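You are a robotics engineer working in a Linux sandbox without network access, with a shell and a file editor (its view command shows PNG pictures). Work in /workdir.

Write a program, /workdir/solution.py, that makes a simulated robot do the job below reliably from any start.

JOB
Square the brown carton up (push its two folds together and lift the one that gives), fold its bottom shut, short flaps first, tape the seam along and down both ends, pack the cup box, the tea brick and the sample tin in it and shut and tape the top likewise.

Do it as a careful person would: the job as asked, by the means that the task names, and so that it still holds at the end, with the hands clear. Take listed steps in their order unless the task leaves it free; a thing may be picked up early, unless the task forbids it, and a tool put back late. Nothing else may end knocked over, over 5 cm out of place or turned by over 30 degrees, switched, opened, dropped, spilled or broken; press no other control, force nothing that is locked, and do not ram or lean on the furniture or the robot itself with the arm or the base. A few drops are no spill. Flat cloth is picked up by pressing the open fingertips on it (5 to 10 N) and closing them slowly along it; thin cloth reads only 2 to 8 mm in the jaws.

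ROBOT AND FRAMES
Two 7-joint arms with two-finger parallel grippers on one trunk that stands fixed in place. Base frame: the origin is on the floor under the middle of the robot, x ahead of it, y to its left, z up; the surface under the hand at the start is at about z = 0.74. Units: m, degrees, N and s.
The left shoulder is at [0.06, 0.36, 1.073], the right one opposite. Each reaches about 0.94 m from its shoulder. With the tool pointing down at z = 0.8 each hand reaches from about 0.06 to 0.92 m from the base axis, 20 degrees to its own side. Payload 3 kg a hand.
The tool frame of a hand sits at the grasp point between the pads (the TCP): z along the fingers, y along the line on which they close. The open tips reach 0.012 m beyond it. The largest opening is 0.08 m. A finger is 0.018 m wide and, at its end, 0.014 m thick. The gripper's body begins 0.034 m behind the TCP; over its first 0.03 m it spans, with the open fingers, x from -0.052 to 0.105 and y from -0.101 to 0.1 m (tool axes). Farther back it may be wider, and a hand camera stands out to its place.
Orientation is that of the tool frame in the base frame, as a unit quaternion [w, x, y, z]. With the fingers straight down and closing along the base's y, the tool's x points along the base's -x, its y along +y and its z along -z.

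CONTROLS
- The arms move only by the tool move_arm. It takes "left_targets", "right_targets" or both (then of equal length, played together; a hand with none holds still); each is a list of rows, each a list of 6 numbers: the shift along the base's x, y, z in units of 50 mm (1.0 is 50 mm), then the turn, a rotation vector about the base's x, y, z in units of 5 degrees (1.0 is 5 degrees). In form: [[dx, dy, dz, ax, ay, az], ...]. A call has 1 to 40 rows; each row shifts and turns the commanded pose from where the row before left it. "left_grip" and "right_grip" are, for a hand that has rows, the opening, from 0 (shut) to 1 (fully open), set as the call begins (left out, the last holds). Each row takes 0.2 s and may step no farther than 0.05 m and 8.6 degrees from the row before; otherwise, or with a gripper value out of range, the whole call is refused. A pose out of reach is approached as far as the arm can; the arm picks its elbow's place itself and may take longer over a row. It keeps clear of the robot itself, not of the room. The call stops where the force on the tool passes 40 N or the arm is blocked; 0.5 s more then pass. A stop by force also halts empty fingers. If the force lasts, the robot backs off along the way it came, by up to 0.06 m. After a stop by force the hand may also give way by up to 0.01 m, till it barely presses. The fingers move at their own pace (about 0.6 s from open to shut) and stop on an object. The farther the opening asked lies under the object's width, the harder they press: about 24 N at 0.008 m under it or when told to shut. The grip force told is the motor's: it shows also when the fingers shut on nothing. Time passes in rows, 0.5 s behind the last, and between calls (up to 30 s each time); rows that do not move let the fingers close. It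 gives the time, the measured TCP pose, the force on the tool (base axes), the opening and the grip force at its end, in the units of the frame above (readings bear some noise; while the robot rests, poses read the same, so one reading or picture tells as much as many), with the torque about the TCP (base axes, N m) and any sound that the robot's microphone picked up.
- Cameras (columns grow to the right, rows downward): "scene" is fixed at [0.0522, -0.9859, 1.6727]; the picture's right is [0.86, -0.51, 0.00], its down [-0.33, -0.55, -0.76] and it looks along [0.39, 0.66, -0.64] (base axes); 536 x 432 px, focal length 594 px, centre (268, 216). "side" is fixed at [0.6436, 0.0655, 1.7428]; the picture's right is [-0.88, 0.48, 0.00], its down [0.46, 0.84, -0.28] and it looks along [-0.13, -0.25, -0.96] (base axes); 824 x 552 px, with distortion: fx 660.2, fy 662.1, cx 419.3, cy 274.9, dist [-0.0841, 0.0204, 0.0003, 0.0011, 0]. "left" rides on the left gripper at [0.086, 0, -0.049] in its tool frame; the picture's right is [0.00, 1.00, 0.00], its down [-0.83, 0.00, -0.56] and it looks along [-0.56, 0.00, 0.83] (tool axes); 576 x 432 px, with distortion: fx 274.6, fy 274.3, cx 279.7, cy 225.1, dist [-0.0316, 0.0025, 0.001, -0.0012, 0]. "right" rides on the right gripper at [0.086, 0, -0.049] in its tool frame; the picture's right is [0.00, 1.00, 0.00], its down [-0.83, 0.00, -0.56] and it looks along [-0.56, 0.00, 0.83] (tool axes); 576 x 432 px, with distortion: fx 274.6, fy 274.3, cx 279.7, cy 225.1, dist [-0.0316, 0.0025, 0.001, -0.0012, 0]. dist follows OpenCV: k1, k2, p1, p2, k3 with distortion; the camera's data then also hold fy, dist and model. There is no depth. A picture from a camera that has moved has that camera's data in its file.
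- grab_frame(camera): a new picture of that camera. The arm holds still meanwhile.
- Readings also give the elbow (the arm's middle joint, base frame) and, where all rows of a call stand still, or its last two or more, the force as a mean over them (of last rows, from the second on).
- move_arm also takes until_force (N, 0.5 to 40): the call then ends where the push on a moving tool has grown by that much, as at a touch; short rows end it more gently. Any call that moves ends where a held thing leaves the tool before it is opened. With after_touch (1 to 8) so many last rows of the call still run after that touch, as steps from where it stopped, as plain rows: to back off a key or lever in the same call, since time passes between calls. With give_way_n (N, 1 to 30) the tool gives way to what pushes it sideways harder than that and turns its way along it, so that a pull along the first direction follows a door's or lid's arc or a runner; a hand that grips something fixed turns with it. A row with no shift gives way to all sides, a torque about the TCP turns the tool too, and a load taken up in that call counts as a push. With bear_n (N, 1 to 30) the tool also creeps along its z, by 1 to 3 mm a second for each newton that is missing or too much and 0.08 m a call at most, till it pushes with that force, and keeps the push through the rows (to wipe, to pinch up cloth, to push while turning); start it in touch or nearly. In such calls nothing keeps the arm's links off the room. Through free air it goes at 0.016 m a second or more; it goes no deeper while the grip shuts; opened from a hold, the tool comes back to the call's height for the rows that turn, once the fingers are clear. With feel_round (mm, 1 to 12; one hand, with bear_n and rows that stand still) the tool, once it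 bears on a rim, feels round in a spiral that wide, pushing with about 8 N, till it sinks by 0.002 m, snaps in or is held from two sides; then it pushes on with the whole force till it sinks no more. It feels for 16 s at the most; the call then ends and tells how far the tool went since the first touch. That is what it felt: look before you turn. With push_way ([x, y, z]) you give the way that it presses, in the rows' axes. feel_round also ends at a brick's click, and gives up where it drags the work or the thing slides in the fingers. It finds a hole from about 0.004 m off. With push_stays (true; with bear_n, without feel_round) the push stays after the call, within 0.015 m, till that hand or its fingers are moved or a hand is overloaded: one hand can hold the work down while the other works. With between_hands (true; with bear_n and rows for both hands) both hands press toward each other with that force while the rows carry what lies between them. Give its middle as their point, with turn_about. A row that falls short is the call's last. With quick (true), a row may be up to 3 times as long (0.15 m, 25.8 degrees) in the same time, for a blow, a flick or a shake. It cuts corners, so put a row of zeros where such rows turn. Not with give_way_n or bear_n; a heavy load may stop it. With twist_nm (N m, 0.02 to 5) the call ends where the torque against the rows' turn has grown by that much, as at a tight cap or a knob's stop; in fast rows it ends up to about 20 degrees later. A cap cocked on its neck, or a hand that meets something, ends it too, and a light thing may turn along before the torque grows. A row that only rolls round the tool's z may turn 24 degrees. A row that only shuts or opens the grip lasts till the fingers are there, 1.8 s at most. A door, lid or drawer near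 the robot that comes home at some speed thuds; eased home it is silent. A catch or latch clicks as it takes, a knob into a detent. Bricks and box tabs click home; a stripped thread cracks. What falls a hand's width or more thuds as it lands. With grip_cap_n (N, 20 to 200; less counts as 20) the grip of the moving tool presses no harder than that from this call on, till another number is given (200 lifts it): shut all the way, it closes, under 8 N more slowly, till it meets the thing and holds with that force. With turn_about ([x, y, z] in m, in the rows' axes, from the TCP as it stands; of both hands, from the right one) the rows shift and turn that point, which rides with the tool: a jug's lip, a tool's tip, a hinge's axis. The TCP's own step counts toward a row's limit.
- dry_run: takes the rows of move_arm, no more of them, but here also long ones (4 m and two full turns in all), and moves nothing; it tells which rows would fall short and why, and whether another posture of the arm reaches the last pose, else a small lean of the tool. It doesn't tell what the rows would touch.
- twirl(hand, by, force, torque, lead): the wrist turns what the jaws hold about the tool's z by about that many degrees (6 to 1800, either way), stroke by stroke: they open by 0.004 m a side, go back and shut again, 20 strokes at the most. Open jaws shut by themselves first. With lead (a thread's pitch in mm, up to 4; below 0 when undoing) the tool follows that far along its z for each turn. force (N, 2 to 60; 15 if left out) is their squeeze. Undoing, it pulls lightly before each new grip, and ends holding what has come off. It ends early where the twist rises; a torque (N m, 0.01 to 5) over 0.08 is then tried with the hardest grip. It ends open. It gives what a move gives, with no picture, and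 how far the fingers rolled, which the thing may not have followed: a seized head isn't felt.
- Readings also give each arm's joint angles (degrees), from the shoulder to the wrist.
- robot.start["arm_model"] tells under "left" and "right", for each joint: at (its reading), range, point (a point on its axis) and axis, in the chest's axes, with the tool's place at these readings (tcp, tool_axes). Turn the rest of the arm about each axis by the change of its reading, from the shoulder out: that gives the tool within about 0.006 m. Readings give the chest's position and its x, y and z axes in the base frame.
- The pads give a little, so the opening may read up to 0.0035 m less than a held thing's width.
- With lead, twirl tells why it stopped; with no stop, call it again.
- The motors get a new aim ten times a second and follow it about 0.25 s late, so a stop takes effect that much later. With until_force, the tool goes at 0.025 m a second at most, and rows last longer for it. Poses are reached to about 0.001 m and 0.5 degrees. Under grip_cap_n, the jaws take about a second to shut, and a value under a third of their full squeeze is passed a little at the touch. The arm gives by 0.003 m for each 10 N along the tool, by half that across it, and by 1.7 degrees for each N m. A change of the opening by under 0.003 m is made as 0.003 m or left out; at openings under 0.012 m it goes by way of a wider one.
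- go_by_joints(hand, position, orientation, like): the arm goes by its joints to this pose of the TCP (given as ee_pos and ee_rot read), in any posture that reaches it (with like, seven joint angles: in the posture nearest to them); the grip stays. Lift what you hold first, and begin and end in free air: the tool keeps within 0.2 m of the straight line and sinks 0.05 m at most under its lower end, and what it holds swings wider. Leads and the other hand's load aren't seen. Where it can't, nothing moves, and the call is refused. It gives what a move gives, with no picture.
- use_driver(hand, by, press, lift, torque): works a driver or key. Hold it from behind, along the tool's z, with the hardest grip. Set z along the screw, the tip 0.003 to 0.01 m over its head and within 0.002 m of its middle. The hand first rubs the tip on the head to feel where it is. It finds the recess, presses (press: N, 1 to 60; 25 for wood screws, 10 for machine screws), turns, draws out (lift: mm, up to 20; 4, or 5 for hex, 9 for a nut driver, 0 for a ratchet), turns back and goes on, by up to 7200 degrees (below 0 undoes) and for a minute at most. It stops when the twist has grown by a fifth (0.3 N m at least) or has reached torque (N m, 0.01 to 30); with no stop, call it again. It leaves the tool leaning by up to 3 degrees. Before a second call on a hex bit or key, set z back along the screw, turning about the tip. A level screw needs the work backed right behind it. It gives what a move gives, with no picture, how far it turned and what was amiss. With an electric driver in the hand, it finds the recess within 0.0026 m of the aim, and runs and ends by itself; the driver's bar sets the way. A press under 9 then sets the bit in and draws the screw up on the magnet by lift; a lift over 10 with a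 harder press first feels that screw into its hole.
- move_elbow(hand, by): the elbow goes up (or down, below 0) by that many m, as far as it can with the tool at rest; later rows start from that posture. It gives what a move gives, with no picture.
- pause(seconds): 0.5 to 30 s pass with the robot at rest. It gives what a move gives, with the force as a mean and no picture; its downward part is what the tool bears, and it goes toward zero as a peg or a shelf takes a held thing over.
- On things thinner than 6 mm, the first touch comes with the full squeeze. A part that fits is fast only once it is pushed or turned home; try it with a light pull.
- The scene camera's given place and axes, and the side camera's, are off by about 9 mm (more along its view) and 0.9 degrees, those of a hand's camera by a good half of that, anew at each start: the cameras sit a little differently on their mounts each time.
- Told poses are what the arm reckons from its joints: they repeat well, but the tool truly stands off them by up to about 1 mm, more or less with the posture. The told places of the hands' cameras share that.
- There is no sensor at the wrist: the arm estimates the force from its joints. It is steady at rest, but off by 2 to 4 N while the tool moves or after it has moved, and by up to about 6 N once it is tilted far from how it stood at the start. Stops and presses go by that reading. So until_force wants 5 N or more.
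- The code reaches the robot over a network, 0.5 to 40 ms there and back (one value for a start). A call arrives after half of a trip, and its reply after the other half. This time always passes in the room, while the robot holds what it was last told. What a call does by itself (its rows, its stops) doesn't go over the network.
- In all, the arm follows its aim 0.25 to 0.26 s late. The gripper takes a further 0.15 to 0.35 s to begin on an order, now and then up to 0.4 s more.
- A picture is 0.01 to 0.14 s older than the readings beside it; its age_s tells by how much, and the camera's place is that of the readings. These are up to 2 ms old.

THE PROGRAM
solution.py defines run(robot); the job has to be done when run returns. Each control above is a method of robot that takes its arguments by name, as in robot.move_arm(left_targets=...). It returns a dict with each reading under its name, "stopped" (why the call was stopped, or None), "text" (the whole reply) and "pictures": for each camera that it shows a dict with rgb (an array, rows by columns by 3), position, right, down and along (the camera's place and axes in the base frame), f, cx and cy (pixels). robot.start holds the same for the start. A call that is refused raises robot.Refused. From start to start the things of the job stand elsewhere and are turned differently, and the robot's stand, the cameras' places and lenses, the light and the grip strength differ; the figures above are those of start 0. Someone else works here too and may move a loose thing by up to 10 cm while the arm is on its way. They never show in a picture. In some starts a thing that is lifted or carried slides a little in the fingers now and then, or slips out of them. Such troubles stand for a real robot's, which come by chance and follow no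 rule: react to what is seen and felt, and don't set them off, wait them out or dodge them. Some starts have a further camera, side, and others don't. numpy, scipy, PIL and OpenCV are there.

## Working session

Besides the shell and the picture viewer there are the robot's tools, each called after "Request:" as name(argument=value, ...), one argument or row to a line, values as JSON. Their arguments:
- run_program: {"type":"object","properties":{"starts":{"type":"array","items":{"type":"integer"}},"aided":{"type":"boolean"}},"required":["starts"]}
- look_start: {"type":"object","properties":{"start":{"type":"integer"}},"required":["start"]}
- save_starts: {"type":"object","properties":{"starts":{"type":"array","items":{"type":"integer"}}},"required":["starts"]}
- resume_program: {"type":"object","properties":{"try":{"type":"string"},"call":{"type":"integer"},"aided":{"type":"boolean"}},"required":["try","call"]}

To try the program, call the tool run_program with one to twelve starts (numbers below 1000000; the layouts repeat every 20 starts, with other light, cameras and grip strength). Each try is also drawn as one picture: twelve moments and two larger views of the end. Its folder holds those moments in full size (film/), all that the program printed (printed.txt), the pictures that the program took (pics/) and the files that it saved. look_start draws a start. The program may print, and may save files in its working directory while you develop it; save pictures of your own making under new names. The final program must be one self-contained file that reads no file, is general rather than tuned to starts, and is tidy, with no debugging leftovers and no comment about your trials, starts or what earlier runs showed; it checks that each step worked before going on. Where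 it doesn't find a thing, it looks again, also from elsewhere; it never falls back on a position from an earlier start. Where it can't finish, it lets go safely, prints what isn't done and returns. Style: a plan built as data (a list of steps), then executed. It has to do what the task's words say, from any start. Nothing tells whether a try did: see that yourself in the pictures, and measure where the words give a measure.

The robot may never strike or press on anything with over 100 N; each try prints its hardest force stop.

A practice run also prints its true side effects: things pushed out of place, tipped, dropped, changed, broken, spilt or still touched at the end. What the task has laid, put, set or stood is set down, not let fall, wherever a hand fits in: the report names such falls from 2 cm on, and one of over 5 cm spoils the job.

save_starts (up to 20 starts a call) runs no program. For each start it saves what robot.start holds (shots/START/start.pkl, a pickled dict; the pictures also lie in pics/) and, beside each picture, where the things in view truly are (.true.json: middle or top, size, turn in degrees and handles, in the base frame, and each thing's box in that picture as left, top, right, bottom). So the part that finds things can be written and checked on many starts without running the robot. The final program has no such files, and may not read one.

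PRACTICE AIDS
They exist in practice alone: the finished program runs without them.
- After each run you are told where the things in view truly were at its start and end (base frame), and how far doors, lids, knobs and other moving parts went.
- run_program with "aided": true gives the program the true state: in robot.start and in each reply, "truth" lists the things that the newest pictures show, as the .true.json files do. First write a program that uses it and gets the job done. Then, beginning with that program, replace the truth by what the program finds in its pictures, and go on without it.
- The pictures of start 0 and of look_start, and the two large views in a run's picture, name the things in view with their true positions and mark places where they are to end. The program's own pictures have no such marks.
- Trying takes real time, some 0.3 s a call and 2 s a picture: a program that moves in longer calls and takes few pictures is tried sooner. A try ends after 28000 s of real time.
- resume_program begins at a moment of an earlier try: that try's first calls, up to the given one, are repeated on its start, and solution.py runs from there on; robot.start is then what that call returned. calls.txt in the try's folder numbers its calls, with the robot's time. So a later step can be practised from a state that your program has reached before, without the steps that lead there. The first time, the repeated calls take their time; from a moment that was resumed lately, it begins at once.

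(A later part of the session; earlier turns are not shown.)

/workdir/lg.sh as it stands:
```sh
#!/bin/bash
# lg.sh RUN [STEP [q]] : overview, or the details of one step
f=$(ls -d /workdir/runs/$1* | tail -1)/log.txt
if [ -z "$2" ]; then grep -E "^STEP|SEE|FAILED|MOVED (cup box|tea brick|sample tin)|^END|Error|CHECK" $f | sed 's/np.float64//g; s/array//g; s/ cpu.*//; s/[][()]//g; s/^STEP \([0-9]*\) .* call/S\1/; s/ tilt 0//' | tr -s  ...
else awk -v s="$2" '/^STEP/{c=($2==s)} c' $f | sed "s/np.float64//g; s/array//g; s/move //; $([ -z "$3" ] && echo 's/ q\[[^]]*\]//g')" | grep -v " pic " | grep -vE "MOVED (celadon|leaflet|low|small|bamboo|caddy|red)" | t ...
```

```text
truly, parts that move: brown carton front top flap turns from 90 (shut) to 0 (open) degrees: 0 at the start, -98.7 to 90.3 on the way, 90.3 at the end; brown carton left top flap turns from 90 (shut) to 0 (open) degrees: 0 at the start, -2.2 to 143.8 on the way, 90 at the end; brown carton back top flap turns from 90 (shut) to 0 (open) degrees: 0 at the start, -96.7 to 90.3 on the way, 90.3 at the end; brown carton left wall turns from 90 (shut) to 0 (open) degrees: 2 at the start, 2 to 135 on the way, 87.7 at the end; brown carton back wall turns from 90 (shut) to 0 (open) degrees: 178 at the start, 45 to 178 on the way, 92.3 at the end; brown carton left bottom flap turns from 90 (shut) to 0 (open) degrees: 0 at the start, 0 to 149.5 on the way, 89.7 at the end; brown carton front bottom flap turns from 90 (shut) to 0 (open) degrees: 0 at the start, 0 to 90.4 on the way, 90 at the end; brown carton back bottom flap turns from 90 (shut) to 0 (open) degrees: 0 at the start, -0.4 to 90.3 on the way, 90 at the end
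make room for the carton: the sample tin slipped out of the fingers
All steps are done.

start 63: the program ran to its end; ended at 708 s after 351 calls; force stops 1, the hardest at 40 N; side effects: cup box was let fall 4 cm into its place; sample tin was let fall 4 cm into its place; picture: runs/074_start63/film.png
truly, at the start (base frame, m): brown carton middle [0.537, 0.001, 0.742], turned -110.0 degrees; cup box middle [0.384, 0.186, 0.762], turned 69.0 degrees; brown carton inside top [0.491, 0.018, 0.813], turned -110.0 degrees; tea brick middle [0.489, 0.195, 0.753], turned -63.0 degrees; sample tin middle [0.638, 0.195, 0.762], turned 50.0 degrees; small caddy middle [0.523, 0.415, 0.765], turned 90.0 degrees; clay lid rest middle [0.37, 0.425, 0.753], turned 90.0 degrees; brown carton back top flap middle [0.575, -0.162, 0.751], turned to 0.0 degrees (shut 90.0, open 0.0); leaflet middle [0.829, -0.107, 0.873], turned -102.0 degrees; celadon cup middle [0.445, 0.47, 0.755], turned 90.0 degrees; brown carton front top flap middle [0.623, -0.031, 0.742], turned to 0.0 degrees (shut 90.0, open 0.0); brown carton left top flap middle [0.63, -0.001, 0.748], turned to 0.0 degrees (shut 90.0, open 0.0); brown carton back wall middle [0.489, -0.13, 0.751], turned to 178.0 degrees (shut 90.0, open 0.0); caddy stopper middle [0.523, 0.49, 0.751], turned 90.0 degrees; brown carton right wall middle [0.479, -0.159, 0.744], turned to 2.0 degrees (shut 90.0, open 0.0); brown carton left wall middle [0.548, 0.029, 0.748], turned to 2.0 degrees (shut 90.0, open 0.0)
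truly, at the end (base frame, m): brown carton middle [0.524, -0.087, 0.797], turned -153.0 degrees; cup box middle [0.519, -0.015, 0.769], turned -154.0 degrees; brown carton inside top [0.491, -0.023, 0.748], turned -153.0 degrees; tea brick middle [0.483, -0.026, 0.801], turned -63.0 degrees; sample tin middle [0.436, -0.051, 0.769], turned -19.0 degrees; brown carton right top flap middle [0.43, -0.053, 0.849], turned to 90.0 degrees (shut 90.0, open 0.0); brown carton left top flap middle [0.549, 0.005, 0.849], turned to 90.0 degrees (shut 90.0, open 0.0); brown carton front top flap middle [0.508, -0.055, 0.853], turned to 90.3 degrees (shut 90.0, open 0.0); brown carton back top flap middle [0.471, 0.007, 0.853], turned to 90.3 degrees (shut 90.0, open 0.0); brown carton left wall middle [0.58, 0.022, 0.797], turned to 88.2 degrees (shut 90.0, open 0.0); brown carton right wall middle [0.399, -0.07, 0.797], turned to 88.2 degrees (shut 90.0, open 0.0); brown carton back wall middle [0.455, 0.039, 0.797], turned to 91.8 degrees (shut 90.0, open 0.0); red tape gun middle [0.488, -0.32, 0.769], turned 7.0 degrees; brown carton left bottom flap middle [0.549, 0.005, 0.745], turned to 89.7 degrees (shut 90.0, open 0.0); brown carton front bottom flap middle [0.508, -0.055, 0.742], turned to 90.0 degrees (shut 90.0, open 0.0); brown carton back bottom flap middle [0.471, 0.007, 0.742], turned to 90.0 degrees (shut 90.0, open 0.0)
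truly, parts that move: brown carton back top flap turns from 90 (shut) to 0 (open) degrees: 0 at the start, -96.8 to 90.3 on the way, 90.3 at the end; brown carton front top flap turns from 90 (shut) to 0 (open) degrees: 0 at the start, -98.9 to 90.3 on the way, 90.3 at the end; brown carton left top flap turns from 90 (shut) to 0 (open) degrees: 0 at the start, -1.2 to 141.6 on the way, 90 at the end; brown carton back wall turns from 90 (shut) to 0 (open) degrees: 178 at the start, 45 to 178 on the way, 91.8 at the end; brown carton right wall turns from 90 (shut) to 0 (open) degrees: 2 at the start, 2 to 135 on the way, 88.2 at the end; brown carton left wall turns from 90 (shut) to 0 (open) degrees: 2 at the start, 2 to 135 on the way, 88.2 at the end; brown carton right bottom flap turns from 90 (shut) to 0 (open) degrees: -0 at the start, -0 to 149.7 on the way, 89.7 at the end; brown carton back bottom flap turns from 90 (shut) to 0 (open) degrees: 0 at the start, -0.2 to 90.3 on the way, 90 at the end
All steps are done.

start 64: the program ran to its end; ended at 729 s after 352 calls; force stops 0; side effects: cup box was let fall 4 cm into its place; sample tin was let fall 4 cm into its place; picture: runs/074_start64/film.png
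truly, at the start (base frame, m): brown carton middle [0.436, -0.173, 0.742], turned -62.0 degrees; cup box middle [0.354, 0.088, 0.762], turned -161.0 degrees; brown carton inside top [0.392, -0.196, 0.813], turned -62.0 degrees; tea brick middle [0.478, 0.023, 0.753], turned 61.0 degrees; sample tin middle [0.589, 0.126, 0.762], turned 29.0 degrees; brown carton back top flap middle [0.582, -0.253, 0.751], turned to 0.0 degrees (shut 90.0, open 0.0); brown carton back wall middle [0.501, -0.296, 0.751], turned to 178.0 degrees (shut 90.0, open 0.0); small caddy middle [0.523, 0.265, 0.765], turned 90.0 degrees; brown carton back bottom flap middle [0.421, -0.339, 0.751], turned to 0.0 degrees (shut 90.0, open 0.0); celadon strainer middle [0.605, 0.295, 0.752], turned 90.0 degrees; celadon cup middle [0.445, 0.32, 0.755], turned 90.0 degrees; brown carton front top flap middle [0.516, -0.13, 0.742], turned to 0.0 degrees (shut 90.0, open 0.0); caddy stopper middle [0.523, 0.34, 0.751], turned 90.0 degrees; red tape gun middle [0.521, -0.528, 0.769], turned 16.0 degrees; leaflet middle [0.84, -0.271, 0.873], turned -96.0 degrees; brown carton left top flap middle [0.499, -0.105, 0.748], turned to 0.0 degrees (shut 90.0, open 0.0)
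truly, at the end (base frame, m): brown carton middle [0.526, -0.096, 0.797], turned -153.0 degrees; cup box middle [0.519, -0.022, 0.769], turned 28.0 degrees; brown carton inside top [0.493, -0.032, 0.748], turned -153.0 degrees; tea brick middle [0.485, -0.034, 0.802], turned 118.0 degrees; sample tin middle [0.44, -0.06, 0.769], turned 88.0 degrees; brown carton left top flap middle [0.55, -0.004, 0.849], turned to 90.0 degrees (shut 90.0, open 0.0); brown carton right top flap middle [0.431, -0.062, 0.849], turned to 90.0 degrees (shut 90.0, open 0.0); brown carton back top flap middle [0.471, -0.002, 0.853], turned to 90.3 degrees (shut 90.0, open 0.0); brown carton front top flap middle [0.51, -0.064, 0.853], turned to 90.3 degrees (shut 90.0, open 0.0); brown carton left wall middle [0.581, 0.014, 0.797], turned to 87.5 degrees (shut 90.0, open 0.0); brown carton right wall middle [0.4, -0.08, 0.797], turned to 87.5 degrees (shut 90.0, open 0.0); brown carton back wall middle [0.455, 0.029, 0.797], turned to 92.4 degrees (shut 90.0, open 0.0); small caddy middle [0.523, 0.265, 0.765], turned 90.0 degrees; celadon strainer middle [0.605, 0.295, 0.752], turned 90.0 degrees; brown carton left bottom flap middle [0.55, -0.004, 0.745], turned to 89.7 degrees (shut 90.0, open 0.0); brown carton back bottom flap middle [0.471, -0.002, 0.742], turned to 90.0 degrees (shut 90.0, open 0.0)
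truly, parts that move: brown carton back top flap turns from 90 (shut) to 0 (open) degrees: 0 at the start, -98 to 90.3 on the way, 90.3 at the end; brown carton back wall turns from 90 (shut) to 0 (open) degrees: 178 at the start, 45 to 178 on the way, 92.4 at the end; brown carton back bottom flap turns from 90 (shut) to 0 (open) degrees: 0 at the start, -1.3 to 90.4 on the way, 90 at the end; brown carton front top flap turns from 90 (shut) to 0 (open) degrees: 0 at the start, -98.5 to 90.3 on the way, 90.3 at the end; brown carton left top flap turns from 90 (shut) to 0 (open) degrees: 0 at the start, -1 to 144.1 on the way, 90 at the end; brown carton left bottom flap turns from 90 (shut) to 0 (open) degrees: 0 at the start, 0 to 149.4 on the way, 89.7 at the end; brown carton front bottom flap turns from 90 (shut) to 0 (open) degrees: 0 at the start, 0 to 90.3 on the way, 90 at the end; brown carton left wall turns from 90 (shut) to 0 (open) degrees: 2 at the start, 2 to 135 on the way, 87.5 at the end
All steps are done.

start 65: the program ran to its end; ended at 718 s after 355 calls; force stops 0; side effects: cup box was let fall 4 cm into its place; sample tin was let fall 4 cm into its place; picture: runs/074_start65/film.png
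truly, at the start (base frame, m): brown carton middle [0.433, 0.02, 0.742], turned -72.0 degrees; cup box middle [0.403, 0.327, 0.762], turned -169.0 degrees; brown carton inside top [0.386, 0.005, 0.813], turned -72.0 degrees; tea brick middle [0.498, 0.201, 0.753], turned -138.0 degrees; sample tin middle [0.643, 0.142, 0.762], turned -63.0 degrees; leaflet middle [0.776, -0.161, 0.873], turned -99.0 degrees; small caddy middle [0.473, 0.415, 0.765], turned 90.0 degrees; celadon strainer middle [0.555, 0.445, 0.752], turned 90.0 degrees; caddy stopper middle [0.473, 0.49, 0.751], turned 90.0 degrees; celadon cup middle [0.395, 0.47, 0.755], turned 90.0 degrees; celadon pitcher middle [0.555, 0.54, 0.766], turned -90.0 degrees; brown carton back top flap middle [0.563, -0.085, 0.751], turned to 0.0 degrees (shut 90.0, open 0.0); bamboo scoop middle [0.623, 0.49, 0.747], turned -90.0 degrees; celadon cup middle [0.395, 0.55, 0.755], turned 90.0 degrees; clay lid rest middle [0.32, 0.425, 0.753], turned 90.0 degrees; brown carton back wall middle [0.476, -0.113, 0.751], turned to 178.0 degrees (shut 90.0, open 0.0)
truly, at the end (base frame, m): brown carton middle [0.519, -0.079, 0.797], turned -153.0 degrees; cup box middle [0.513, -0.003, 0.769], turned -153.0 degrees; brown carton inside top [0.487, -0.015, 0.748], turned -153.0 degrees; tea brick middle [0.479, -0.022, 0.801], turned -63.0 degrees; sample tin middle [0.431, -0.043, 0.769], turned -126.0 degrees; brown carton right top flap middle [0.425, -0.045, 0.849], turned to 90.0 degrees (shut 90.0, open 0.0); brown carton left top flap middle [0.544, 0.013, 0.849], turned to 90.0 degrees (shut 90.0, open 0.0); brown carton front top flap middle [0.503, -0.047, 0.853], turned to 90.3 degrees (shut 90.0, open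 0.0); brown carton back top flap middle [0.466, 0.015, 0.853], turned to 90.3 degrees (shut 90.0, open 0.0); brown carton right wall middle [0.393, -0.062, 0.797], turned to 87.7 degrees (shut 90.0, open 0.0); brown carton left wall middle [0.575, 0.03, 0.797], turned to 87.7 degrees (shut 90.0, open 0.0); brown carton back wall middle [0.449, 0.047, 0.797], turned to 92.3 degrees (shut 90.0, open 0.0); red tape gun middle [0.477, -0.305, 0.769], turned -5.0 degrees; brown carton left bottom flap middle [0.544, 0.013, 0.745], turned to 89.7 degrees (shut 90.0, open 0.0); brown carton front bottom flap middle [0.503, -0.047, 0.742], turned to 90.0 degrees (shut 90.0, open 0.0); brown carton back bottom flap middle [0.466, 0.015, 0.742], turned to 90.0 degrees (shut 90.0, open 0.0)
truly, parts that move: brown carton back top flap turns from 90 (shut) to 0 (open) degrees: 0 at the start, -97.2 to 90.3 on the way, 90.3 at the end; brown carton back wall turns from 90 (shut) to 0 (open) degrees: 178 at the start, 45 to 178 on the way, 92.3 at the end; brown carton back bottom flap turns from 90 (shut) to 0 (open) degrees: 0 at the start, -0.2 to 90.3 on the way, 90 at the end; brown carton right bottom flap turns from 90 (shut) to 0 (open) degrees: -0 at the start, -0 to 149.4 on the way, 89.7 at the end; brown carton right wall turns from 90 (shut) to 0 (open) degrees: 2 at the start, 2 to 135 on the way, 87.7 at the end; brown carton left wall turns from 90 (shut) to 0 (open) degrees: 2 at the start, 2 to 135 on the way, 87.7 at the end; brown carton left top flap turns from 90 (shut) to 0 (open) degrees: 0 at the start, -2.1 to 143.9 on the way, 90 at the end; brown carton left bottom flap turns from 90 (shut) to 0 (open) degrees: 0 at the start, 0 to 149.1 on the way,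 89.7 at the end
All steps are done.

start 66: the program ran to its end; ended at 701 s after 335 calls; force stops 0; side effects: cup box was let fall 3 cm into its place; sample tin was let fall 3 cm into its place; picture: runs/074_start66/film.png
truly, at the start (base frame, m): brown carton middle [0.387, -0.196, 0.742], turned -69.0 degrees; cup box middle [0.391, 0.145, 0.762], turned -85.0 degrees; brown carton inside top [0.341, -0.214, 0.813], turned -69.0 degrees; tea brick middle [0.484, 0.025, 0.753], turned 131.0 degrees; sample tin middle [0.585, 0.166, 0.762], turned -101.0 degrees; small caddy middle [0.473, 0.265, 0.765], turned 90.0 degrees; brown carton back wall middle [0.437, -0.327, 0.751], turned to 178.0 degrees (shut 90.0, open 0.0); celadon strainer middle [0.555, 0.295, 0.752], turned 90.0 degrees; brown carton back bottom flap middle [0.352, -0.36, 0.751], turned to 0.0 degrees (shut 90.0, open 0.0); brown carton back top flap middle [0.523, -0.293, 0.751], turned to 0.0 degrees (shut 90.0, open 0.0); brown carton right bottom flap middle [0.367, -0.386, 0.744], turned to -0.0 degrees (shut 90.0, open 0.0); caddy stopper middle [0.473, 0.34, 0.751], turned 90.0 degrees; celadon cup middle [0.395, 0.32, 0.755], turned 90.0 degrees; brown carton left wall middle [0.376, -0.168, 0.748], turned to 2.0 degrees (shut 90.0, open 0.0); clay lid rest middle [0.32, 0.275, 0.753], turned 90.0 degrees; brown carton front bottom flap middle [0.302, -0.229, 0.742], turned to 0.0 degrees (shut 90.0, open 0.0)
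truly, at the end (base frame, m): brown carton middle [0.496, -0.106, 0.797], turned -153.0 degrees; cup box middle [0.49, -0.033, 0.769], turned 27.0 degrees; brown carton inside top [0.464, -0.043, 0.748], turned -153.0 degrees; tea brick middle [0.457, -0.045, 0.802], turned -63.0 degrees; brown carton left top flap middle [0.521, -0.015, 0.849], turned to 90.0 degrees (shut 90.0, open 0.0); brown carton right top flap middle [0.402, -0.073, 0.849], turned to 90.0 degrees (shut 90.0, open 0.0); brown carton back top flap middle [0.442, -0.013, 0.853], turned to 90.3 degrees (shut 90.0, open 0.0); brown carton front top flap middle [0.48, -0.075, 0.853], turned to 90.3 degrees (shut 90.0, open 0.0); brown carton left wall middle [0.552, 0.003, 0.797], turned to 87.8 degrees (shut 90.0, open 0.0); brown carton right wall middle [0.371, -0.09, 0.797], turned to 87.8 degrees (shut 90.0, open 0.0); brown carton back wall middle [0.426, 0.019, 0.797], turned to 92.2 degrees (shut 90.0, open 0.0); small caddy middle [0.473, 0.265, 0.765], turned 90.0 degrees; brown carton left bottom flap middle [0.521, -0.015, 0.745], turned to 89.7 degrees (shut 90.0, open 0.0); celadon strainer middle [0.555, 0.295, 0.752], turned 90.0 degrees; brown carton back bottom flap middle [0.442, -0.013, 0.742], turned to 90.0 degrees (shut 90.0, open 0.0); brown carton front bottom flap middle [0.48, -0.075, 0.742], turned to 90.0 degrees (shut 90.0, open 0.0)
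truly, parts that move: brown carton back wall turns from 90 (shut) to 0 (open) degrees: 178 at the start, 45 to 178 on the way, 92.2 at the end; brown carton back bottom flap turns from 90 (shut) to 0 (open) degrees: 0 at the start, -0.8 to 90.4 on the way, 90 at the end; brown carton back top flap turns from 90 (shut) to 0 (open) degrees: 0 at the start, -97.6 to 90.3 on the way, 90.3 at the end; brown carton right bottom flap turns from 90 (shut) to 0 (open) degrees: -0 at the start, -0 to 149.8 on the way, 89.7 at the end; brown carton left wall turns from 90 (shut) to 0 (open) degrees: 2 at the start, 2 to 135 on the way, 87.8 at the end; brown carton front bottom flap turns from 90 (shut) to 0 (open) degrees: 0 at the start, 0 to 90.3 on the way, 90 at the end; brown carton left bottom flap turns from 90 (shut) to 0 (open) degrees: 0 at the start, 0 to 149.3 on the way, 89.7 at the end; brown carton left top flap turns from 90 (shut) to 0 (open) degrees: 0 at the start, -1.6 to 144.1 on the way, 90 at the end
All steps are done.

start 67: the program ran to its end; ended at 704 s after 349 calls; force stops 0; side effects: cup box was let fall 4 cm into its place; picture: runs/074_start67/film.png
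truly, at the start (base frame, m): brown carton middle [0.553, -0.133, 0.742], turned -88.0 degrees; cup box middle [0.451, 0.045, 0.762], turned 121.0 degrees; brown carton inside top [0.504, -0.135, 0.813], turned -88.0 degrees; tea brick middle [0.56, 0.068, 0.753], turned -93.0 degrees; sample tin middle [0.645, 0.033, 0.762], turned -83.0 degrees; small caddy middle [0.573, 0.265, 0.765], turned 90.0 degrees; brown carton back bottom flap middle [0.467, -0.276, 0.751], turned to 0.0 degrees (shut 90.0, open 0.0); celadon strainer middle [0.655, 0.295, 0.752], turned 90.0 degrees; brown carton right bottom flap middle [0.472, -0.306, 0.744], turned to -0.0 degrees (shut 90.0, open 0.0); brown carton back wall middle [0.558, -0.273, 0.751], turned to 178.0 degrees (shut 90.0, open 0.0); caddy stopper middle [0.573, 0.34, 0.751], turned 90.0 degrees; brown carton right wall middle [0.56, -0.303, 0.744], turned to 2.0 degrees (shut 90.0, open 0.0); celadon pitcher middle [0.655, 0.39, 0.766], turned -90.0 degrees; bamboo scoop middle [0.723, 0.34, 0.747], turned -90.0 degrees; celadon cup middle [0.495, 0.32, 0.755], turned 90.0 degrees; brown carton front bottom flap middle [0.462, -0.136, 0.742], turned to 0.0 degrees (shut 90.0, open 0.0)
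truly, at the end (base frame, m): brown carton middle [0.525, -0.096, 0.797], turned -153.0 degrees; cup box middle [0.534, -0.014, 0.769], turned -154.0 degrees; brown carton inside top [0.493, -0.032, 0.748], turned -153.0 degrees; tea brick middle [0.469, -0.045, 0.772], turned -61.0 degrees; sample tin middle [0.426, -0.066, 0.769], turned -116.0 degrees; brown carton right top flap middle [0.43, -0.062, 0.849], turned to 90.0 degrees (shut 90.0, open 0.0); brown carton left top flap middle [0.55, -0.004, 0.849], turned to 90.0 degrees (shut 90.0, open 0.0); brown carton front top flap middle [0.509, -0.064, 0.853], turned to 90.3 degrees (shut 90.0, open 0.0); brown carton back top flap middle [0.471, -0.002, 0.853], turned to 90.3 degrees (shut 90.0, open 0.0); brown carton right wall middle [0.399, -0.079, 0.797], turned to 87.6 degrees (shut 90.0, open 0.0); brown carton left wall middle [0.581, 0.013, 0.797], turned to 87.6 degrees (shut 90.0, open 0.0); brown carton back wall middle [0.455, 0.03, 0.797], turned to 92.4 degrees (shut 90.0, open 0.0); small caddy middle [0.573, 0.265, 0.765], turned 90.0 degrees; brown carton left bottom flap middle [0.55, -0.004, 0.745], turned to 89.7 degrees (shut 90.0, open 0.0); celadon strainer middle [0.655, 0.295, 0.752], turned 90.0 degrees; brown carton front bottom flap middle [0.509, -0.064, 0.742], turned to 90.0 degrees (shut 90.0, open 0.0)
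truly, parts that move: brown carton back bottom flap turns from 90 (shut) to 0 (open) degrees: 0 at the start, 0 to 90.4 on the way, 90 at the end; brown carton right bottom flap turns from 90 (shut) to 0 (open) degrees: -0 at the start, -0 to 149.9 on the way, 89.7 at the end; brown carton back wall turns from 90 (shut) to 0 (open) degrees: 178 at the start, 45 to 178 on the way, 92.4 at the end; brown carton right wall turns from 90 (shut) to 0 (open) degrees: 2 at the start, 2 to 135 on the way, 87.6 at the end; brown carton front bottom flap turns from 90 (shut) to 0 (open) degrees: 0 at the start, 0 to 90.4 on the way, 90 at the end; brown carton left bottom flap turns from 90 (shut) to 0 (open) degrees: 0 at the start, 0 to 150 on the way, 89.7 at the end; brown carton back top flap turns from 90 (shut) to 0 (open) degrees: 0 at the start, -98.1 to 90.3 on the way, 90.3 at the end; brown carton right top flap turns from 90 (shut) to 0 (open) degrees: -0 at the start, -3.1 to 143.5 on the way, 90 at the end
All steps are done.

start 68: the program ran to its end; ended at 547 s after 283 calls; force stops 3, the hardest at 50 N; side effects: cup box was let fall 4 cm into its place; sample tin was let fall 4 cm into its place; picture: runs/074_start68/film.png
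truly, at the start (base frame, m): brown carton middle [0.483, 0.077, 0.742], turned -83.0 degrees; cup box middle [0.354, 0.256, 0.762], turned 41.0 degrees; brown carton inside top [0.434, 0.07, 0.813], turned -83.0 degrees; tea brick middle [0.471, 0.273, 0.753], turned 115.0 degrees; sample tin middle [0.657, 0.276, 0.762], turned -41.0 degrees; brown carton back top flap middle [0.591, -0.05, 0.751], turned to 0.0 degrees (shut 90.0, open 0.0); brown carton right top flap middle [0.591, -0.081, 0.744], turned to -0.0 degrees (shut 90.0, open 0.0); brown carton front top flap middle [0.573, 0.089, 0.742], turned to 0.0 degrees (shut 90.0, open 0.0); brown carton left top flap middle [0.566, 0.118, 0.748], turned to 0.0 degrees (shut 90.0, open 0.0); brown carton back wall middle [0.501, -0.062, 0.751], turned to 178.0 degrees (shut 90.0, open 0.0); leaflet middle [0.825, -0.081, 0.873], turned -81.0 degrees; brown carton right wall middle [0.505, -0.092, 0.744], turned to 2.0 degrees (shut 90.0, open 0.0); clay lid rest middle [0.37, 0.425, 0.753], turned 90.0 degrees; brown carton left wall middle [0.479, 0.107, 0.748], turned to 2.0 degrees (shut 90.0, open 0.0); celadon cup middle [0.445, 0.47, 0.755], turned 90.0 degrees; celadon cup middle [0.37, 0.51, 0.755], turned 90.0 degrees
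truly, at the end (base frame, m): brown carton middle [0.499, -0.151, 0.797], turned 176.0 degrees; cup box middle [0.53, -0.086, 0.769], turned 176.0 degrees; brown carton inside top [0.504, -0.079, 0.748], turned 176.0 degrees; tea brick middle [0.504, -0.081, 0.802], turned 84.0 degrees; sample tin middle [0.431, -0.086, 0.775], turned -95.0 degrees; brown carton back top flap middle [0.505, 0.001, 0.888], turned to -12.8 degrees (shut 90.0, open 0.0); brown carton front top flap middle [0.499, -0.147, 0.889], turned to 6.0 degrees (shut 90.0, open 0.0); brown carton left top flap middle [0.567, -0.085, 0.851], turned to 87.0 degrees (shut 90.0, open 0.0); brown carton right top flap middle [0.435, -0.073, 0.856], turned to 79.1 degrees (shut 90.0, open 0.0); brown carton back wall middle [0.504, -0.007, 0.797], turned to 92.4 degrees (shut 90.0, open 0.0); brown carton left wall middle [0.603, -0.087, 0.797], turned to 87.6 degrees (shut 90.0, open 0.0)
truly, parts that move: brown carton back top flap turns from 90 (shut) to 0 (open) degrees: 0 at the start, -100.1 to 4.2 on the way, -12.8 at the end; brown carton right top flap turns from 90 (shut) to 0 (open) degrees: -0 at the start, -4.2 to 131.7 on the way, 79.1 at the end; brown carton front top flap turns from 90 (shut) to 0 (open) degrees: 0 at the start, -98.2 to 29.6 on the way, 6 at the end; brown carton left top flap turns from 90 (shut) to 0 (open) degrees: 0 at the start, -1.6 to 144.1 on the way, 87 at the end; brown carton back wall turns from 90 (shut) to 0 (open) degrees: 178 at the start, 45 to 178 on the way, 92.4 at the end; brown carton right wall turns from 90 (shut) to 0 (open) degrees: 2 at the start, 2 to 135 on the way, 87.6 at the end; brown carton left wall turns from 90 (shut) to 0 (open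) degrees: 2 at the start, 2 to 135 on the way, 87.6 at the end; brown carton left bottom flap turns from 90 (shut) to 0 (open) degrees: 0 at the start, 0 to 149.3 on the way, 89.7 at the end
fold the long top flaps: stopped in row 3 (right hand): the force on the tool passed its limit at 49 N (the readings are from after the stop); the commanded pose is now the measured one
fold the long top flaps: stopped in row 3 (right hand): the force on the tool passed its limit at 50 N (the readings are from after the stop); the commanded pose is now the measured one
fold the long top flaps: stopped in row 3 (left hand): the force on the tool passed its limit at 49 N (the readings are from after the stop); the commanded pose is now the measured one
Not done: fold the long top flaps; set it for taping the top; tape the top

start 69: the program ran to its end; ended at 687 s after 338 calls; force stops 0; side effects: cup box was let fall 3 cm into its place; sample tin was let fall 3 cm into its place; picture: runs/074_start69/film.png
truly, at the start (base frame, m): brown carton middle [0.494, -0.015, 0.742], turned -83.0 degrees; cup box middle [0.445, 0.173, 0.762], turned -141.0 degrees; brown carton inside top [0.444, -0.021, 0.813], turned -83.0 degrees; tea brick middle [0.65, 0.197, 0.753], turned 31.0 degrees; sample tin middle [0.755, 0.118, 0.762], turned -88.0 degrees; brown carton back top flap middle [0.601, -0.144, 0.751], turned to 0.0 degrees (shut 90.0, open 0.0); brown carton back wall middle [0.51, -0.154, 0.751], turned to 178.0 degrees (shut 90.0, open 0.0); brown carton right top flap middle [0.6, -0.174, 0.744], turned to -0.0 degrees (shut 90.0, open 0.0); brown carton right wall middle [0.513, -0.184, 0.744], turned to 2.0 degrees (shut 90.0, open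 0.0); small caddy middle [0.573, 0.365, 0.765], turned 90.0 degrees; brown carton front top flap middle [0.584, -0.005, 0.742], turned to 0.0 degrees (shut 90.0, open 0.0); brown carton left top flap middle [0.577, 0.025, 0.748], turned to 0.0 degrees (shut 90.0, open 0.0); brown carton back bottom flap middle [0.419, -0.165, 0.751], turned to 0.0 degrees (shut 90.0, open 0.0); celadon strainer middle [0.655, 0.395, 0.752], turned 90.0 degrees; brown carton left wall middle [0.49, 0.015, 0.748], turned to 2.0 degrees (shut 90.0, open 0.0); brown carton right bottom flap middle [0.427, -0.194, 0.744], turned to -0.0 degrees (shut 90.0, open 0.0)
truly, at the end (base frame, m): brown carton middle [0.524, -0.095, 0.797], turned -153.0 degrees; cup box middle [0.516, -0.019, 0.769], turned 26.0 degrees; brown carton inside top [0.492, -0.031, 0.748], turned -153.0 degrees; tea brick middle [0.482, -0.034, 0.801], turned -63.0 degrees; sample tin middle [0.437, -0.06, 0.769], turned -137.0 degrees; brown carton right top flap middle [0.43, -0.061, 0.849], turned to 90.0 degrees (shut 90.0, open 0.0); brown carton left top flap middle [0.549, -0.004, 0.849], turned to 90.0 degrees (shut 90.0, open 0.0); brown carton front top flap middle [0.508, -0.064, 0.853], turned to 90.3 degrees (shut 90.0, open 0.0); brown carton back top flap middle [0.471, -0.001, 0.853], turned to 90.3 degrees (shut 90.0, open 0.0); brown carton right wall middle [0.399, -0.078, 0.797], turned to 87.9 degrees (shut 90.0, open 0.0); brown carton left wall middle [0.581, 0.013, 0.797], turned to 87.9 degrees (shut 90.0, open 0.0); brown carton back wall middle [0.455, 0.031, 0.797], turned to 92.1 degrees (shut 90.0, open 0.0); brown carton left bottom flap middle [0.549, -0.004, 0.745], turned to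 89.7 degrees (shut 90.0, open 0.0); brown carton front bottom flap middle [0.508, -0.064, 0.742], turned to 90.0 degrees (shut 90.0, open 0.0); brown carton back bottom flap middle [0.471, -0.001, 0.742], turned to 90.0 degrees (shut 90.0, open 0.0); small caddy middle [0.573, 0.365, 0.765], turned 90.0 degrees
truly, parts that move: brown carton back top flap turns from 90 (shut) to 0 (open) degrees: 0 at the start, -96.6 to 90.3 on the way, 90.3 at the end; brown carton back wall turns from 90 (shut) to 0 (open) degrees: 178 at the start, 45 to 178 on the way, 92.1 at the end; brown carton right top flap turns from 90 (shut) to 0 (open) degrees: -0 at the start, -3.3 to 143 on the way, 90 at the end; brown carton right wall turns from 90 (shut) to 0 (open) degrees: 2 at the start, 2 to 135 on the way, 87.9 at the end; brown carton front top flap turns from 90 (shut) to 0 (open) degrees: 0 at the start, -97.2 to 90.3 on the way, 90.3 at the end; brown carton left top flap turns from 90 (shut) to 0 (open) degrees: 0 at the start, -1.3 to 144.1 on the way, 90 at the end; brown carton back bottom flap turns from 90 (shut) to 0 (open) degrees: 0 at the start, -1.2 to 90.3 on the way, 90 at the end; brown carton left wall turns from 90 (shut) to 0 (open) degrees: 2 at the start, 2 to 135 on the way, 87.9 at the end
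All steps are done.

start 70: the program ran to its end; ended at 185 s after 110 calls; force stops 0; side effects: none; picture: runs/074_start70/film.png
truly, at the start (base frame, m): brown carton middle [0.517, -0.262, 0.742], turned -91.0 degrees; cup box middle [0.328, 0.006, 0.762], turned -3.0 degrees; brown carton inside top [0.468, -0.261, 0.813], turned -91.0 degrees; tea brick middle [0.51, 0.041, 0.753], turned -78.0 degrees; sample tin middle [0.609, -0.065, 0.762], turned 31.0 degrees; leaflet middle [0.804, 0.18, 0.873], turned -90.0 degrees; brown carton back wall middle [0.515, -0.402, 0.751], turned to 178.0 degrees (shut 90.0, open 0.0); brown carton right wall middle [0.515, -0.432, 0.744], turned to 2.0 degrees (shut 90.0, open 0.0); brown carton back bottom flap middle [0.424, -0.401, 0.751], turned to 0.0 degrees (shut 90.0, open 0.0); brown carton back top flap middle [0.607, -0.403, 0.751], turned to 0.0 degrees (shut 90.0, open 0.0); brown carton right bottom flap middle [0.428, -0.431, 0.744], turned to -0.0 degrees (shut 90.0, open 0.0); brown carton right top flap middle [0.602, -0.433, 0.744], turned to -0.0 degrees (shut 90.0, open 0.0); red tape gun middle [0.52, -0.601, 0.769], turned 5.0 degrees; celadon strainer middle [0.555, 0.245, 0.752], turned 90.0 degrees; bamboo scoop middle [0.623, 0.29, 0.747], turned -90.0 degrees; small caddy middle [0.473, 0.215, 0.765], turned 90.0 degrees
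truly, at the end (base frame, m): brown carton middle [0.513, -0.102, 0.742], turned -91.0 degrees; cup box middle [0.351, 0.077, 0.762], turned -90.0 degrees; brown carton inside top [0.464, -0.101, 0.813], turned -91.0 degrees; tea brick middle [0.61, 0.163, 0.753], turned 180.0 degrees; sample tin middle [0.403, 0.166, 0.762], turned 31.0 degrees; brown carton back wall middle [0.514, -0.095, 0.885], turned to 87.5 degrees (shut 90.0, open 0.0); brown carton back top flap middle [0.605, -0.096, 0.885], turned to 0.0 degrees (shut 90.0, open 0.0); brown carton back bottom flap middle [0.422, -0.094, 0.885], turned to 0.0 degrees (shut 90.0, open 0.0); brown carton left wall middle [0.515, 0.003, 0.814], turned to 92.5 degrees (shut 90.0, open 0.0); brown carton left top flap middle [0.602, 0.002, 0.814], turned to 0.0 degrees (shut 90.0, open 0.0); brown carton right wall middle [0.512, -0.2, 0.814], turned to 92.5 degrees (shut 90.0, open 0.0); brown carton right top flap middle [0.6, -0.201, 0.814], turned to -0.0 degrees (shut 90.0, open 0.0); brown carton left bottom flap middle [0.427, 0.004, 0.814], turned to 0.0 degrees (shut 90.0, open 0.0); brown carton right bottom flap middle [0.425, -0.199, 0.814], turned to 0.0 degrees (shut 90.0, open 0.0)
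truly, parts that move: brown carton back wall turns from 90 (shut) to 0 (open) degrees: 178 at the start, 45 to 178 on the way, 87.5 at the end; brown carton right wall turns from 90 (shut) to 0 (open) degrees: 2 at the start, 2 to 135 on the way, 92.5 at the end; brown carton back bottom flap turns from 90 (shut) to 0 (open) degrees: 0 at the start, 0 to 0 on the way, 0 at the end; brown carton back top flap turns from 90 (shut) to 0 (open) degrees: 0 at the start, 0 to 0 on the way, 0 at the end; brown carton right bottom flap turns from 90 (shut) to 0 (open) degrees: -0 at the start, -0 to -0 on the way, 0 at the end; brown carton right top flap turns from 90 (shut) to 0 (open) degrees: -0 at the start, -0 to -0 on the way, -0 at the end; brown carton left bottom flap turns from 90 (shut) to 0 (open) degrees: 0 at the start, 0 to 0 on the way, 0 at the end; brown carton front bottom flap turns from 90 (shut) to 0 (open) degrees: 0 at the start, 0 to 0.1 on the way, 0.1 at the end
square the carton up: the right hand fell short of its aim
Not done: square the carton up; stand it bottom up; fold the short bottom flaps; turn its seam away from the robot; fold the long bottom flaps; set it for taping the bottom; tape the bottom; set it straight; roll it onto its end; roll it upright; open its top wide; pack the cup box; pack the tea brick; pack the sample tin; fold the short top flaps; fold the long top flaps; set it for taping the top; tape the top

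start 71: the program ran to its end; ended at 641 s after 329 calls; force stops 4, the hardest at 54 N; side effects: cup box was let fall 3 cm into its place; picture: runs/074_start71/film.png
truly, at the start (base frame, m): brown carton middle [0.501, -0.207, 0.742], turned -127.0 degrees; cup box middle [0.354, 0.072, 0.762], turned 87.0 degrees; brown carton inside top [0.461, -0.177, 0.813], turned -127.0 degrees; tea brick middle [0.503, -0.024, 0.753], turned 109.0 degrees; sample tin middle [0.626, -0.018, 0.762], turned 88.0 degrees; small caddy middle [0.473, 0.215, 0.765], turned 90.0 degrees; brown carton back top flap middle [0.489, -0.374, 0.751], turned to 0.0 degrees (shut 90.0, open 0.0); brown carton right top flap middle [0.468, -0.395, 0.744], turned to -0.0 degrees (shut 90.0, open 0.0); celadon strainer middle [0.555, 0.245, 0.752], turned 90.0 degrees; leaflet middle [0.762, -0.331, 0.873], turned -88.0 degrees; brown carton back wall middle [0.416, -0.319, 0.751], turned to 178.0 degrees (shut 90.0, open 0.0); red tape gun middle [0.465, -0.579, 0.769], turned 11.0 degrees; brown carton right wall middle [0.398, -0.343, 0.744], turned to 2.0 degrees (shut 90.0, open 0.0); caddy stopper middle [0.473, 0.29, 0.751], turned 90.0 degrees; celadon cup middle [0.395, 0.27, 0.755], turned 90.0 degrees; brown carton front top flap middle [0.574, -0.262, 0.742], turned to 0.0 degrees (shut 90.0, open 0.0)
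truly, at the end (base frame, m): brown carton middle [0.478, -0.194, 0.797], turned 176.0 degrees; cup box middle [0.524, -0.124, 0.77], turned 177.0 degrees; brown carton inside top [0.483, -0.122, 0.748], turned 176.0 degrees; tea brick middle [0.48, -0.12, 0.801], turned 88.0 degrees; sample tin middle [0.425, -0.125, 0.775], turned -89.0 degrees; brown carton back top flap middle [0.483, -0.042, 0.888], turned to -13.3 degrees (shut 90.0, open 0.0); brown carton front top flap middle [0.478, -0.19, 0.889], turned to 6.0 degrees (shut 90.0, open 0.0); brown carton left top flap middle [0.546, -0.128, 0.851], turned to 87.0 degrees (shut 90.0, open 0.0); brown carton right top flap middle [0.414, -0.115, 0.856], turned to 78.6 degrees (shut 90.0, open 0.0); brown carton back wall middle [0.483, -0.05, 0.797], turned to 92.4 degrees (shut 90.0, open 0.0); brown carton left wall middle [0.582, -0.129, 0.797], turned to 87.6 degrees (shut 90.0, open 0.0)
truly, parts that move: brown carton back top flap turns from 90 (shut) to 0 (open) degrees: 0 at the start, -100.1 to 3.4 on the way, -13.3 at the end; brown carton right top flap turns from 90 (shut) to 0 (open) degrees: -0 at the start, -5.7 to 130.8 on the way, 78.6 at the end; brown carton back wall turns from 90 (shut) to 0 (open) degrees: 178 at the start, 45 to 178 on the way, 92.4 at the end; brown carton right wall turns from 90 (shut) to 0 (open) degrees: 2 at the start, 2 to 135 on the way, 87.6 at the end; brown carton front top flap turns from 90 (shut) to 0 (open) degrees: 0 at the start, -98.3 to 28.5 on the way, 6 at the end; brown carton back bottom flap turns from 90 (shut) to 0 (open) degrees: 0 at the start, -0.1 to 90.3 on the way, 90 at the end; brown carton front bottom flap turns from 90 (shut)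 to 0 (open) degrees: 0 at the start, 0 to 90.4 on the way, 90 at the end; brown carton right bottom flap turns from 90 (shut) to 0 (open) degrees: -0 at the start, -0 to 149.5 on the way, 89.7 at the end
open its top wide: stopped in row 7 (left hand): the force on the tool passed its limit at 40 N (the readings are from after the stop); the commanded pose is now the measured one
fold the long top flaps: stopped in row 3 (right hand): the force on the tool passed its limit at 52 N (the readings are from after the stop); the commanded pose is now the measured one
fold the long top flaps: stopped in row 3 (right hand): the force on the tool passed its limit at 54 N (the readings are from after the stop); the commanded pose is now the measured one
fold the long top flaps: stopped in row 3 (left hand): the force on the tool passed its limit at 49 N (the readings are from after the stop); the commanded pose is now the measured one
Not done: fold the long top flaps; set it for taping the top; tape the top
```

```bash
cd /workdir; for s in 68 71 61 67; do echo == $s; for k in 14 15 16; do ./lg.sh 074_start$s $k | grep -E "^ \.[0-9]+ [0-9]+s l\[|MOVED|SEE (cup|tea|sam)" | grep -v " r\[" | sed 's/^ \.[0-9]* [0-9]*s//' | tail -n +2 | awk 'NR<=1||NR==3||NR>=8' | cut -c1-100; echo; done; done
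```

```text
== 68
 l[0.354 0.254 0.829] F[1 0 0] g80 
 l[0.352 0.253 0.829] F[ 0 0 -1] g72 
 l[ 0.517 -0.073 0.965] F[-1 0 -3] g53 
 l[ 0.517 -0.073 0.875] F[ 0 0 -1] g53 
 l[ 0.533 -0.075 0.824] F[-1 0 14] g53 btf=-81 ftf=-86 
 MOVED cup box [ 0.529 -0.075 0.802] [ 0.53 -0.076 0.769] 180.0 0
 l[ 0.533 -0.076 0.83 ] F[-2 0 3] g66 btf=-67 ftf=-71 
 l[ 0.517 -0.073 1. ] F[2 0 0] g66 btf=-58 ftf=-57 

 l[0.471 0.271 0.829] F[0 0 0] g80 
 l[0.471 0.27 0.829] F[ 0 -1 0] g70 
 l[ 0.498 -0.073 0.965] F[ 1 1 -1] g52 
 l[ 0.498 -0.073 0.875] F[ 0 -1 -2] g52 
 l[ 0.498 -0.073 0.823] F[ 0 0 -1] g52 rtf=-3 
 MOVED tea brick [ 0.498 -0.07 0.809] [ 0.493 -0.07 0.802] 90.0 4
 l[ 0.498 -0.073 0.823] F[0 0 0] g64 
 l[ 0.499 -0.073 1.001] F[ 1 -1 0] g64 

 l[0.659 0.273 0.83 ] F[ 1 -1 -1] g80 
 l[0.658 0.272 0.83 ] F[ 0 0 -1] g72 
 l[ 0.452 -0.071 0.966] F[0 0 0] g54 
 l[ 0.452 -0.072 0.876] F[ 0 -1 -2] g54 
 l[ 0.439 -0.073 0.83 ] F[-2 1 14] g54 btf=-74 ftf=-77 
 MOVED sample tin [ 0.449 -0.074 0.811] [ 0.434 -0.071 0.775] -92.0 89
 l[ 0.44 -0.073 0.834] F[-1 1 3] g67 btf=-66 ftf=-70 
 l[ 0.451 -0.071 1.001] F[0 0 0] g67 btf=-58 ftf=-56 

== 71
 l[0.376 0.172 0.829] F[-1 1 0] g80 
 l[0.377 0.172 0.829] F[-1 1 0] g72 
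 l[ 0.495 -0.117 0.965] F[-1 1 1] g53 
 l[ 0.495 -0.117 0.875] F[ 0 -1 1] g53 
 l[ 0.511 -0.119 0.824] F[-1 0 17] g53 btf=-82 ftf=-81 
 MOVED cup box [ 0.51 -0.119 0.799] [ 0.51 -0.12 0.769] 180.0 0
 l[ 0.511 -0.121 0.829] F[-1 0 4] g66 btf=-69 ftf=-69 
 l[ 0.494 -0.117 1. ] F[-1 -2 2] g66 btf=-58 ftf=-57 

 l[0.569 0.147 0.83 ] F[ 0 -2 2] g80 
 l[0.569 0.148 0.829] F[ 0 -1 2] g70 
 l[ 0.475 -0.118 0.966] F[ 1 2 -1] g52 
 l[ 0.476 -0.118 0.875] F[0 0 1] g52 
 l[ 0.475 -0.118 0.823] F[ 1 -1 1] g52 rtf=-3 
 MOVED tea brick [ 0.475 -0.117 0.809] [ 0.471 -0.117 0.802] 90.0 4
 l[ 0.475 -0.118 0.823] F[2 0 2] g64 
 l[ 0.476 -0.117 1.002] F[ 0 -2 2] g64 

 l[0.652 0.148 0.831] F[-1 2 1] g80 
 l[0.653 0.148 0.831] F[0 3 1] g73 
 l[ 0.431 -0.116 0.967] F[1 0 0] g54 
 l[ 0.43 -0.117 0.877] F[0 0 1] g54 
 l[ 0.417 -0.117 0.832] F[ 0 -1 14] g54 btf=-75 ftf=-71 rtf=-5 
 MOVED tea brick [ 0.479 -0.116 0.807] [ 0.483 -0.116 0.801] 92.0 6
 MOVED sample tin [ 0.427 -0.117 0.81 ] [ 0.428 -0.116 0.775] -83.0 89
 l[ 0.417 -0.118 0.834] F[0 0 2] g67 btf=-68 ftf=-66 
 l[ 0.43 -0.116 1.002] F[2 0 3] g67 btf=-58 ftf=-57 

== 61
 l[0.461 0.287 0.829] F[-1 1 1] g80 
 l[0.46 0.287 0.828] F[-1 0 1] g72 
 l[ 0.519 -0.056 0.964] F[ 0 0 -1] g52 
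 l[ 0.52 -0.056 0.874] F[0 0 0] g52 
 l[ 0.536 -0.058 0.823] F[-2 -1 13] g52 btf=-79 ftf=-84 
 MOVED cup box [ 0.536 -0.058 0.802] [ 0.536 -0.059 0.769] 179.0 0
 l[ 0.536 -0.059 0.828] F[-1 0 4] g66 btf=-64 ftf=-72 
 l[ 0.519 -0.055 1. ] F[0 0 0] g66 btf=-56 ftf=-56 

 l[0.614 0.245 0.829] F[-1 0 1] g80 
 l[0.614 0.245 0.829] F[0 0 1] g70 
 l[ 0.5 -0.056 0.965] F[0 0 0] g52 
 l[ 0.501 -0.055 0.875] F[-1 1 -2] g52 
 l[ 0.501 -0.055 0.823] F[-1 0 0] g52 rtf=-3 
 MOVED tea brick [ 0.501 -0.053 0.81 ] [ 0.496 -0.053 0.802] 89.0 5
 l[ 0.501 -0.055 0.823] F[0 0 0] g64 
 l[ 0.5 -0.055 1.001] F[1 1 0] g64 

 l[0.553 0.319 0.83 ] F[ 0 -1 1] g80 
 l[0.552 0.319 0.83 ] F[ 0 -1 0] g73 
 l[ 0.457 -0.054 0.967] F[0 0 0] g54 
 l[ 0.456 -0.055 0.875] F[-1 -1 -1] g54 
 l[ 0.443 -0.056 0.83 ] F[-2 0 14] g54 btf=-73 ftf=-77 
 MOVED sample tin [ 0.446 -0.056 0.807] [ 0.433 -0.055 0.769] 20.0 0
 l[ 0.444 -0.056 0.833] F[-2 1 3] g67 btf=-66 ftf=-70 
 l[ 0.456 -0.055 1.001] F[0 0 0] g67 btf=-56 ftf=-56 

== 67
 l[0.717 0.077 0.828] F[ 1 -1 0] g80 
 l[0.717 0.079 0.828] F[ 1 -2 -1] g72 
 l[ 0.522 -0.07 0.965] F[ 0 -1 -2] g53 
 l[ 0.522 -0.07 0.874] F[ 0 -2 -1] g53 
 l[ 0.538 -0.072 0.822] F[-2 1 14] g53 btf=-81 ftf=-81 
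 MOVED cup box [ 0.54 -0.072 0.801] [ 0.541 -0.073 0.769] 179.0 0
 l[ 0.538 -0.073 0.827] F[-1 1 4] g66 btf=-70 ftf=-72 
 l[ 0.521 -0.069 1. ] F[ 0 -2 -1] g66 btf=-56 ftf=-57 

 MOVED tea brick [0.717 0.185 0.753] [0.698 0.136 0.753] -90.0 0
 l[0.706 0.154 0.828] F[1 0 1] g80 
 l[0.699 0.133 0.766] F[0 0 2] g52 
 l[0.699 0.133 0.825] F[-1 -2 -3] g52 
 l[0.698 0.133 0.965] F[-2 0 -2] g52 
 l[ 0.504 -0.069 0.964] F[ 1 -3 0] g52 
 l[ 0.503 -0.069 0.875] F[-1 -3 -1] g52 
 l[ 0.503 -0.069 0.823] F[0 0 1] g52 rtf=-3 
 MOVED tea brick [ 0.503 -0.068 0.81 ] [ 0.499 -0.068 0.801] -91.0 5
 l[ 0.503 -0.069 0.823] F[0 0 0] g64 
 l[ 0.503 -0.069 1. ] F[-1 -3 0] g64 

 l[0.43 0.208 0.829] F[ 1 -2 1] g80 
 l[0.429 0.21 0.83 ] F[ 2 -3 1] g73 
 l[ 0.459 -0.067 0.965] F[ 1 -2 -1] g54 
 l[ 0.459 -0.067 0.875] F[ 2 -1 1] g54 
 l[ 0.447 -0.068 0.829] F[ 0 -3 12] g54 btf=-74 ftf=-74 
 MOVED sample tin [ 0.448 -0.068 0.807] [ 0.437 -0.068 0.769] -144.0 0
 l[ 0.447 -0.068 0.832] F[-1 -1 2] g67 btf=-66 ftf=-67 
 l[ 0.46 -0.066 1. ] F[ 1 -2 0] g67 btf=-56 ftf=-57 
```

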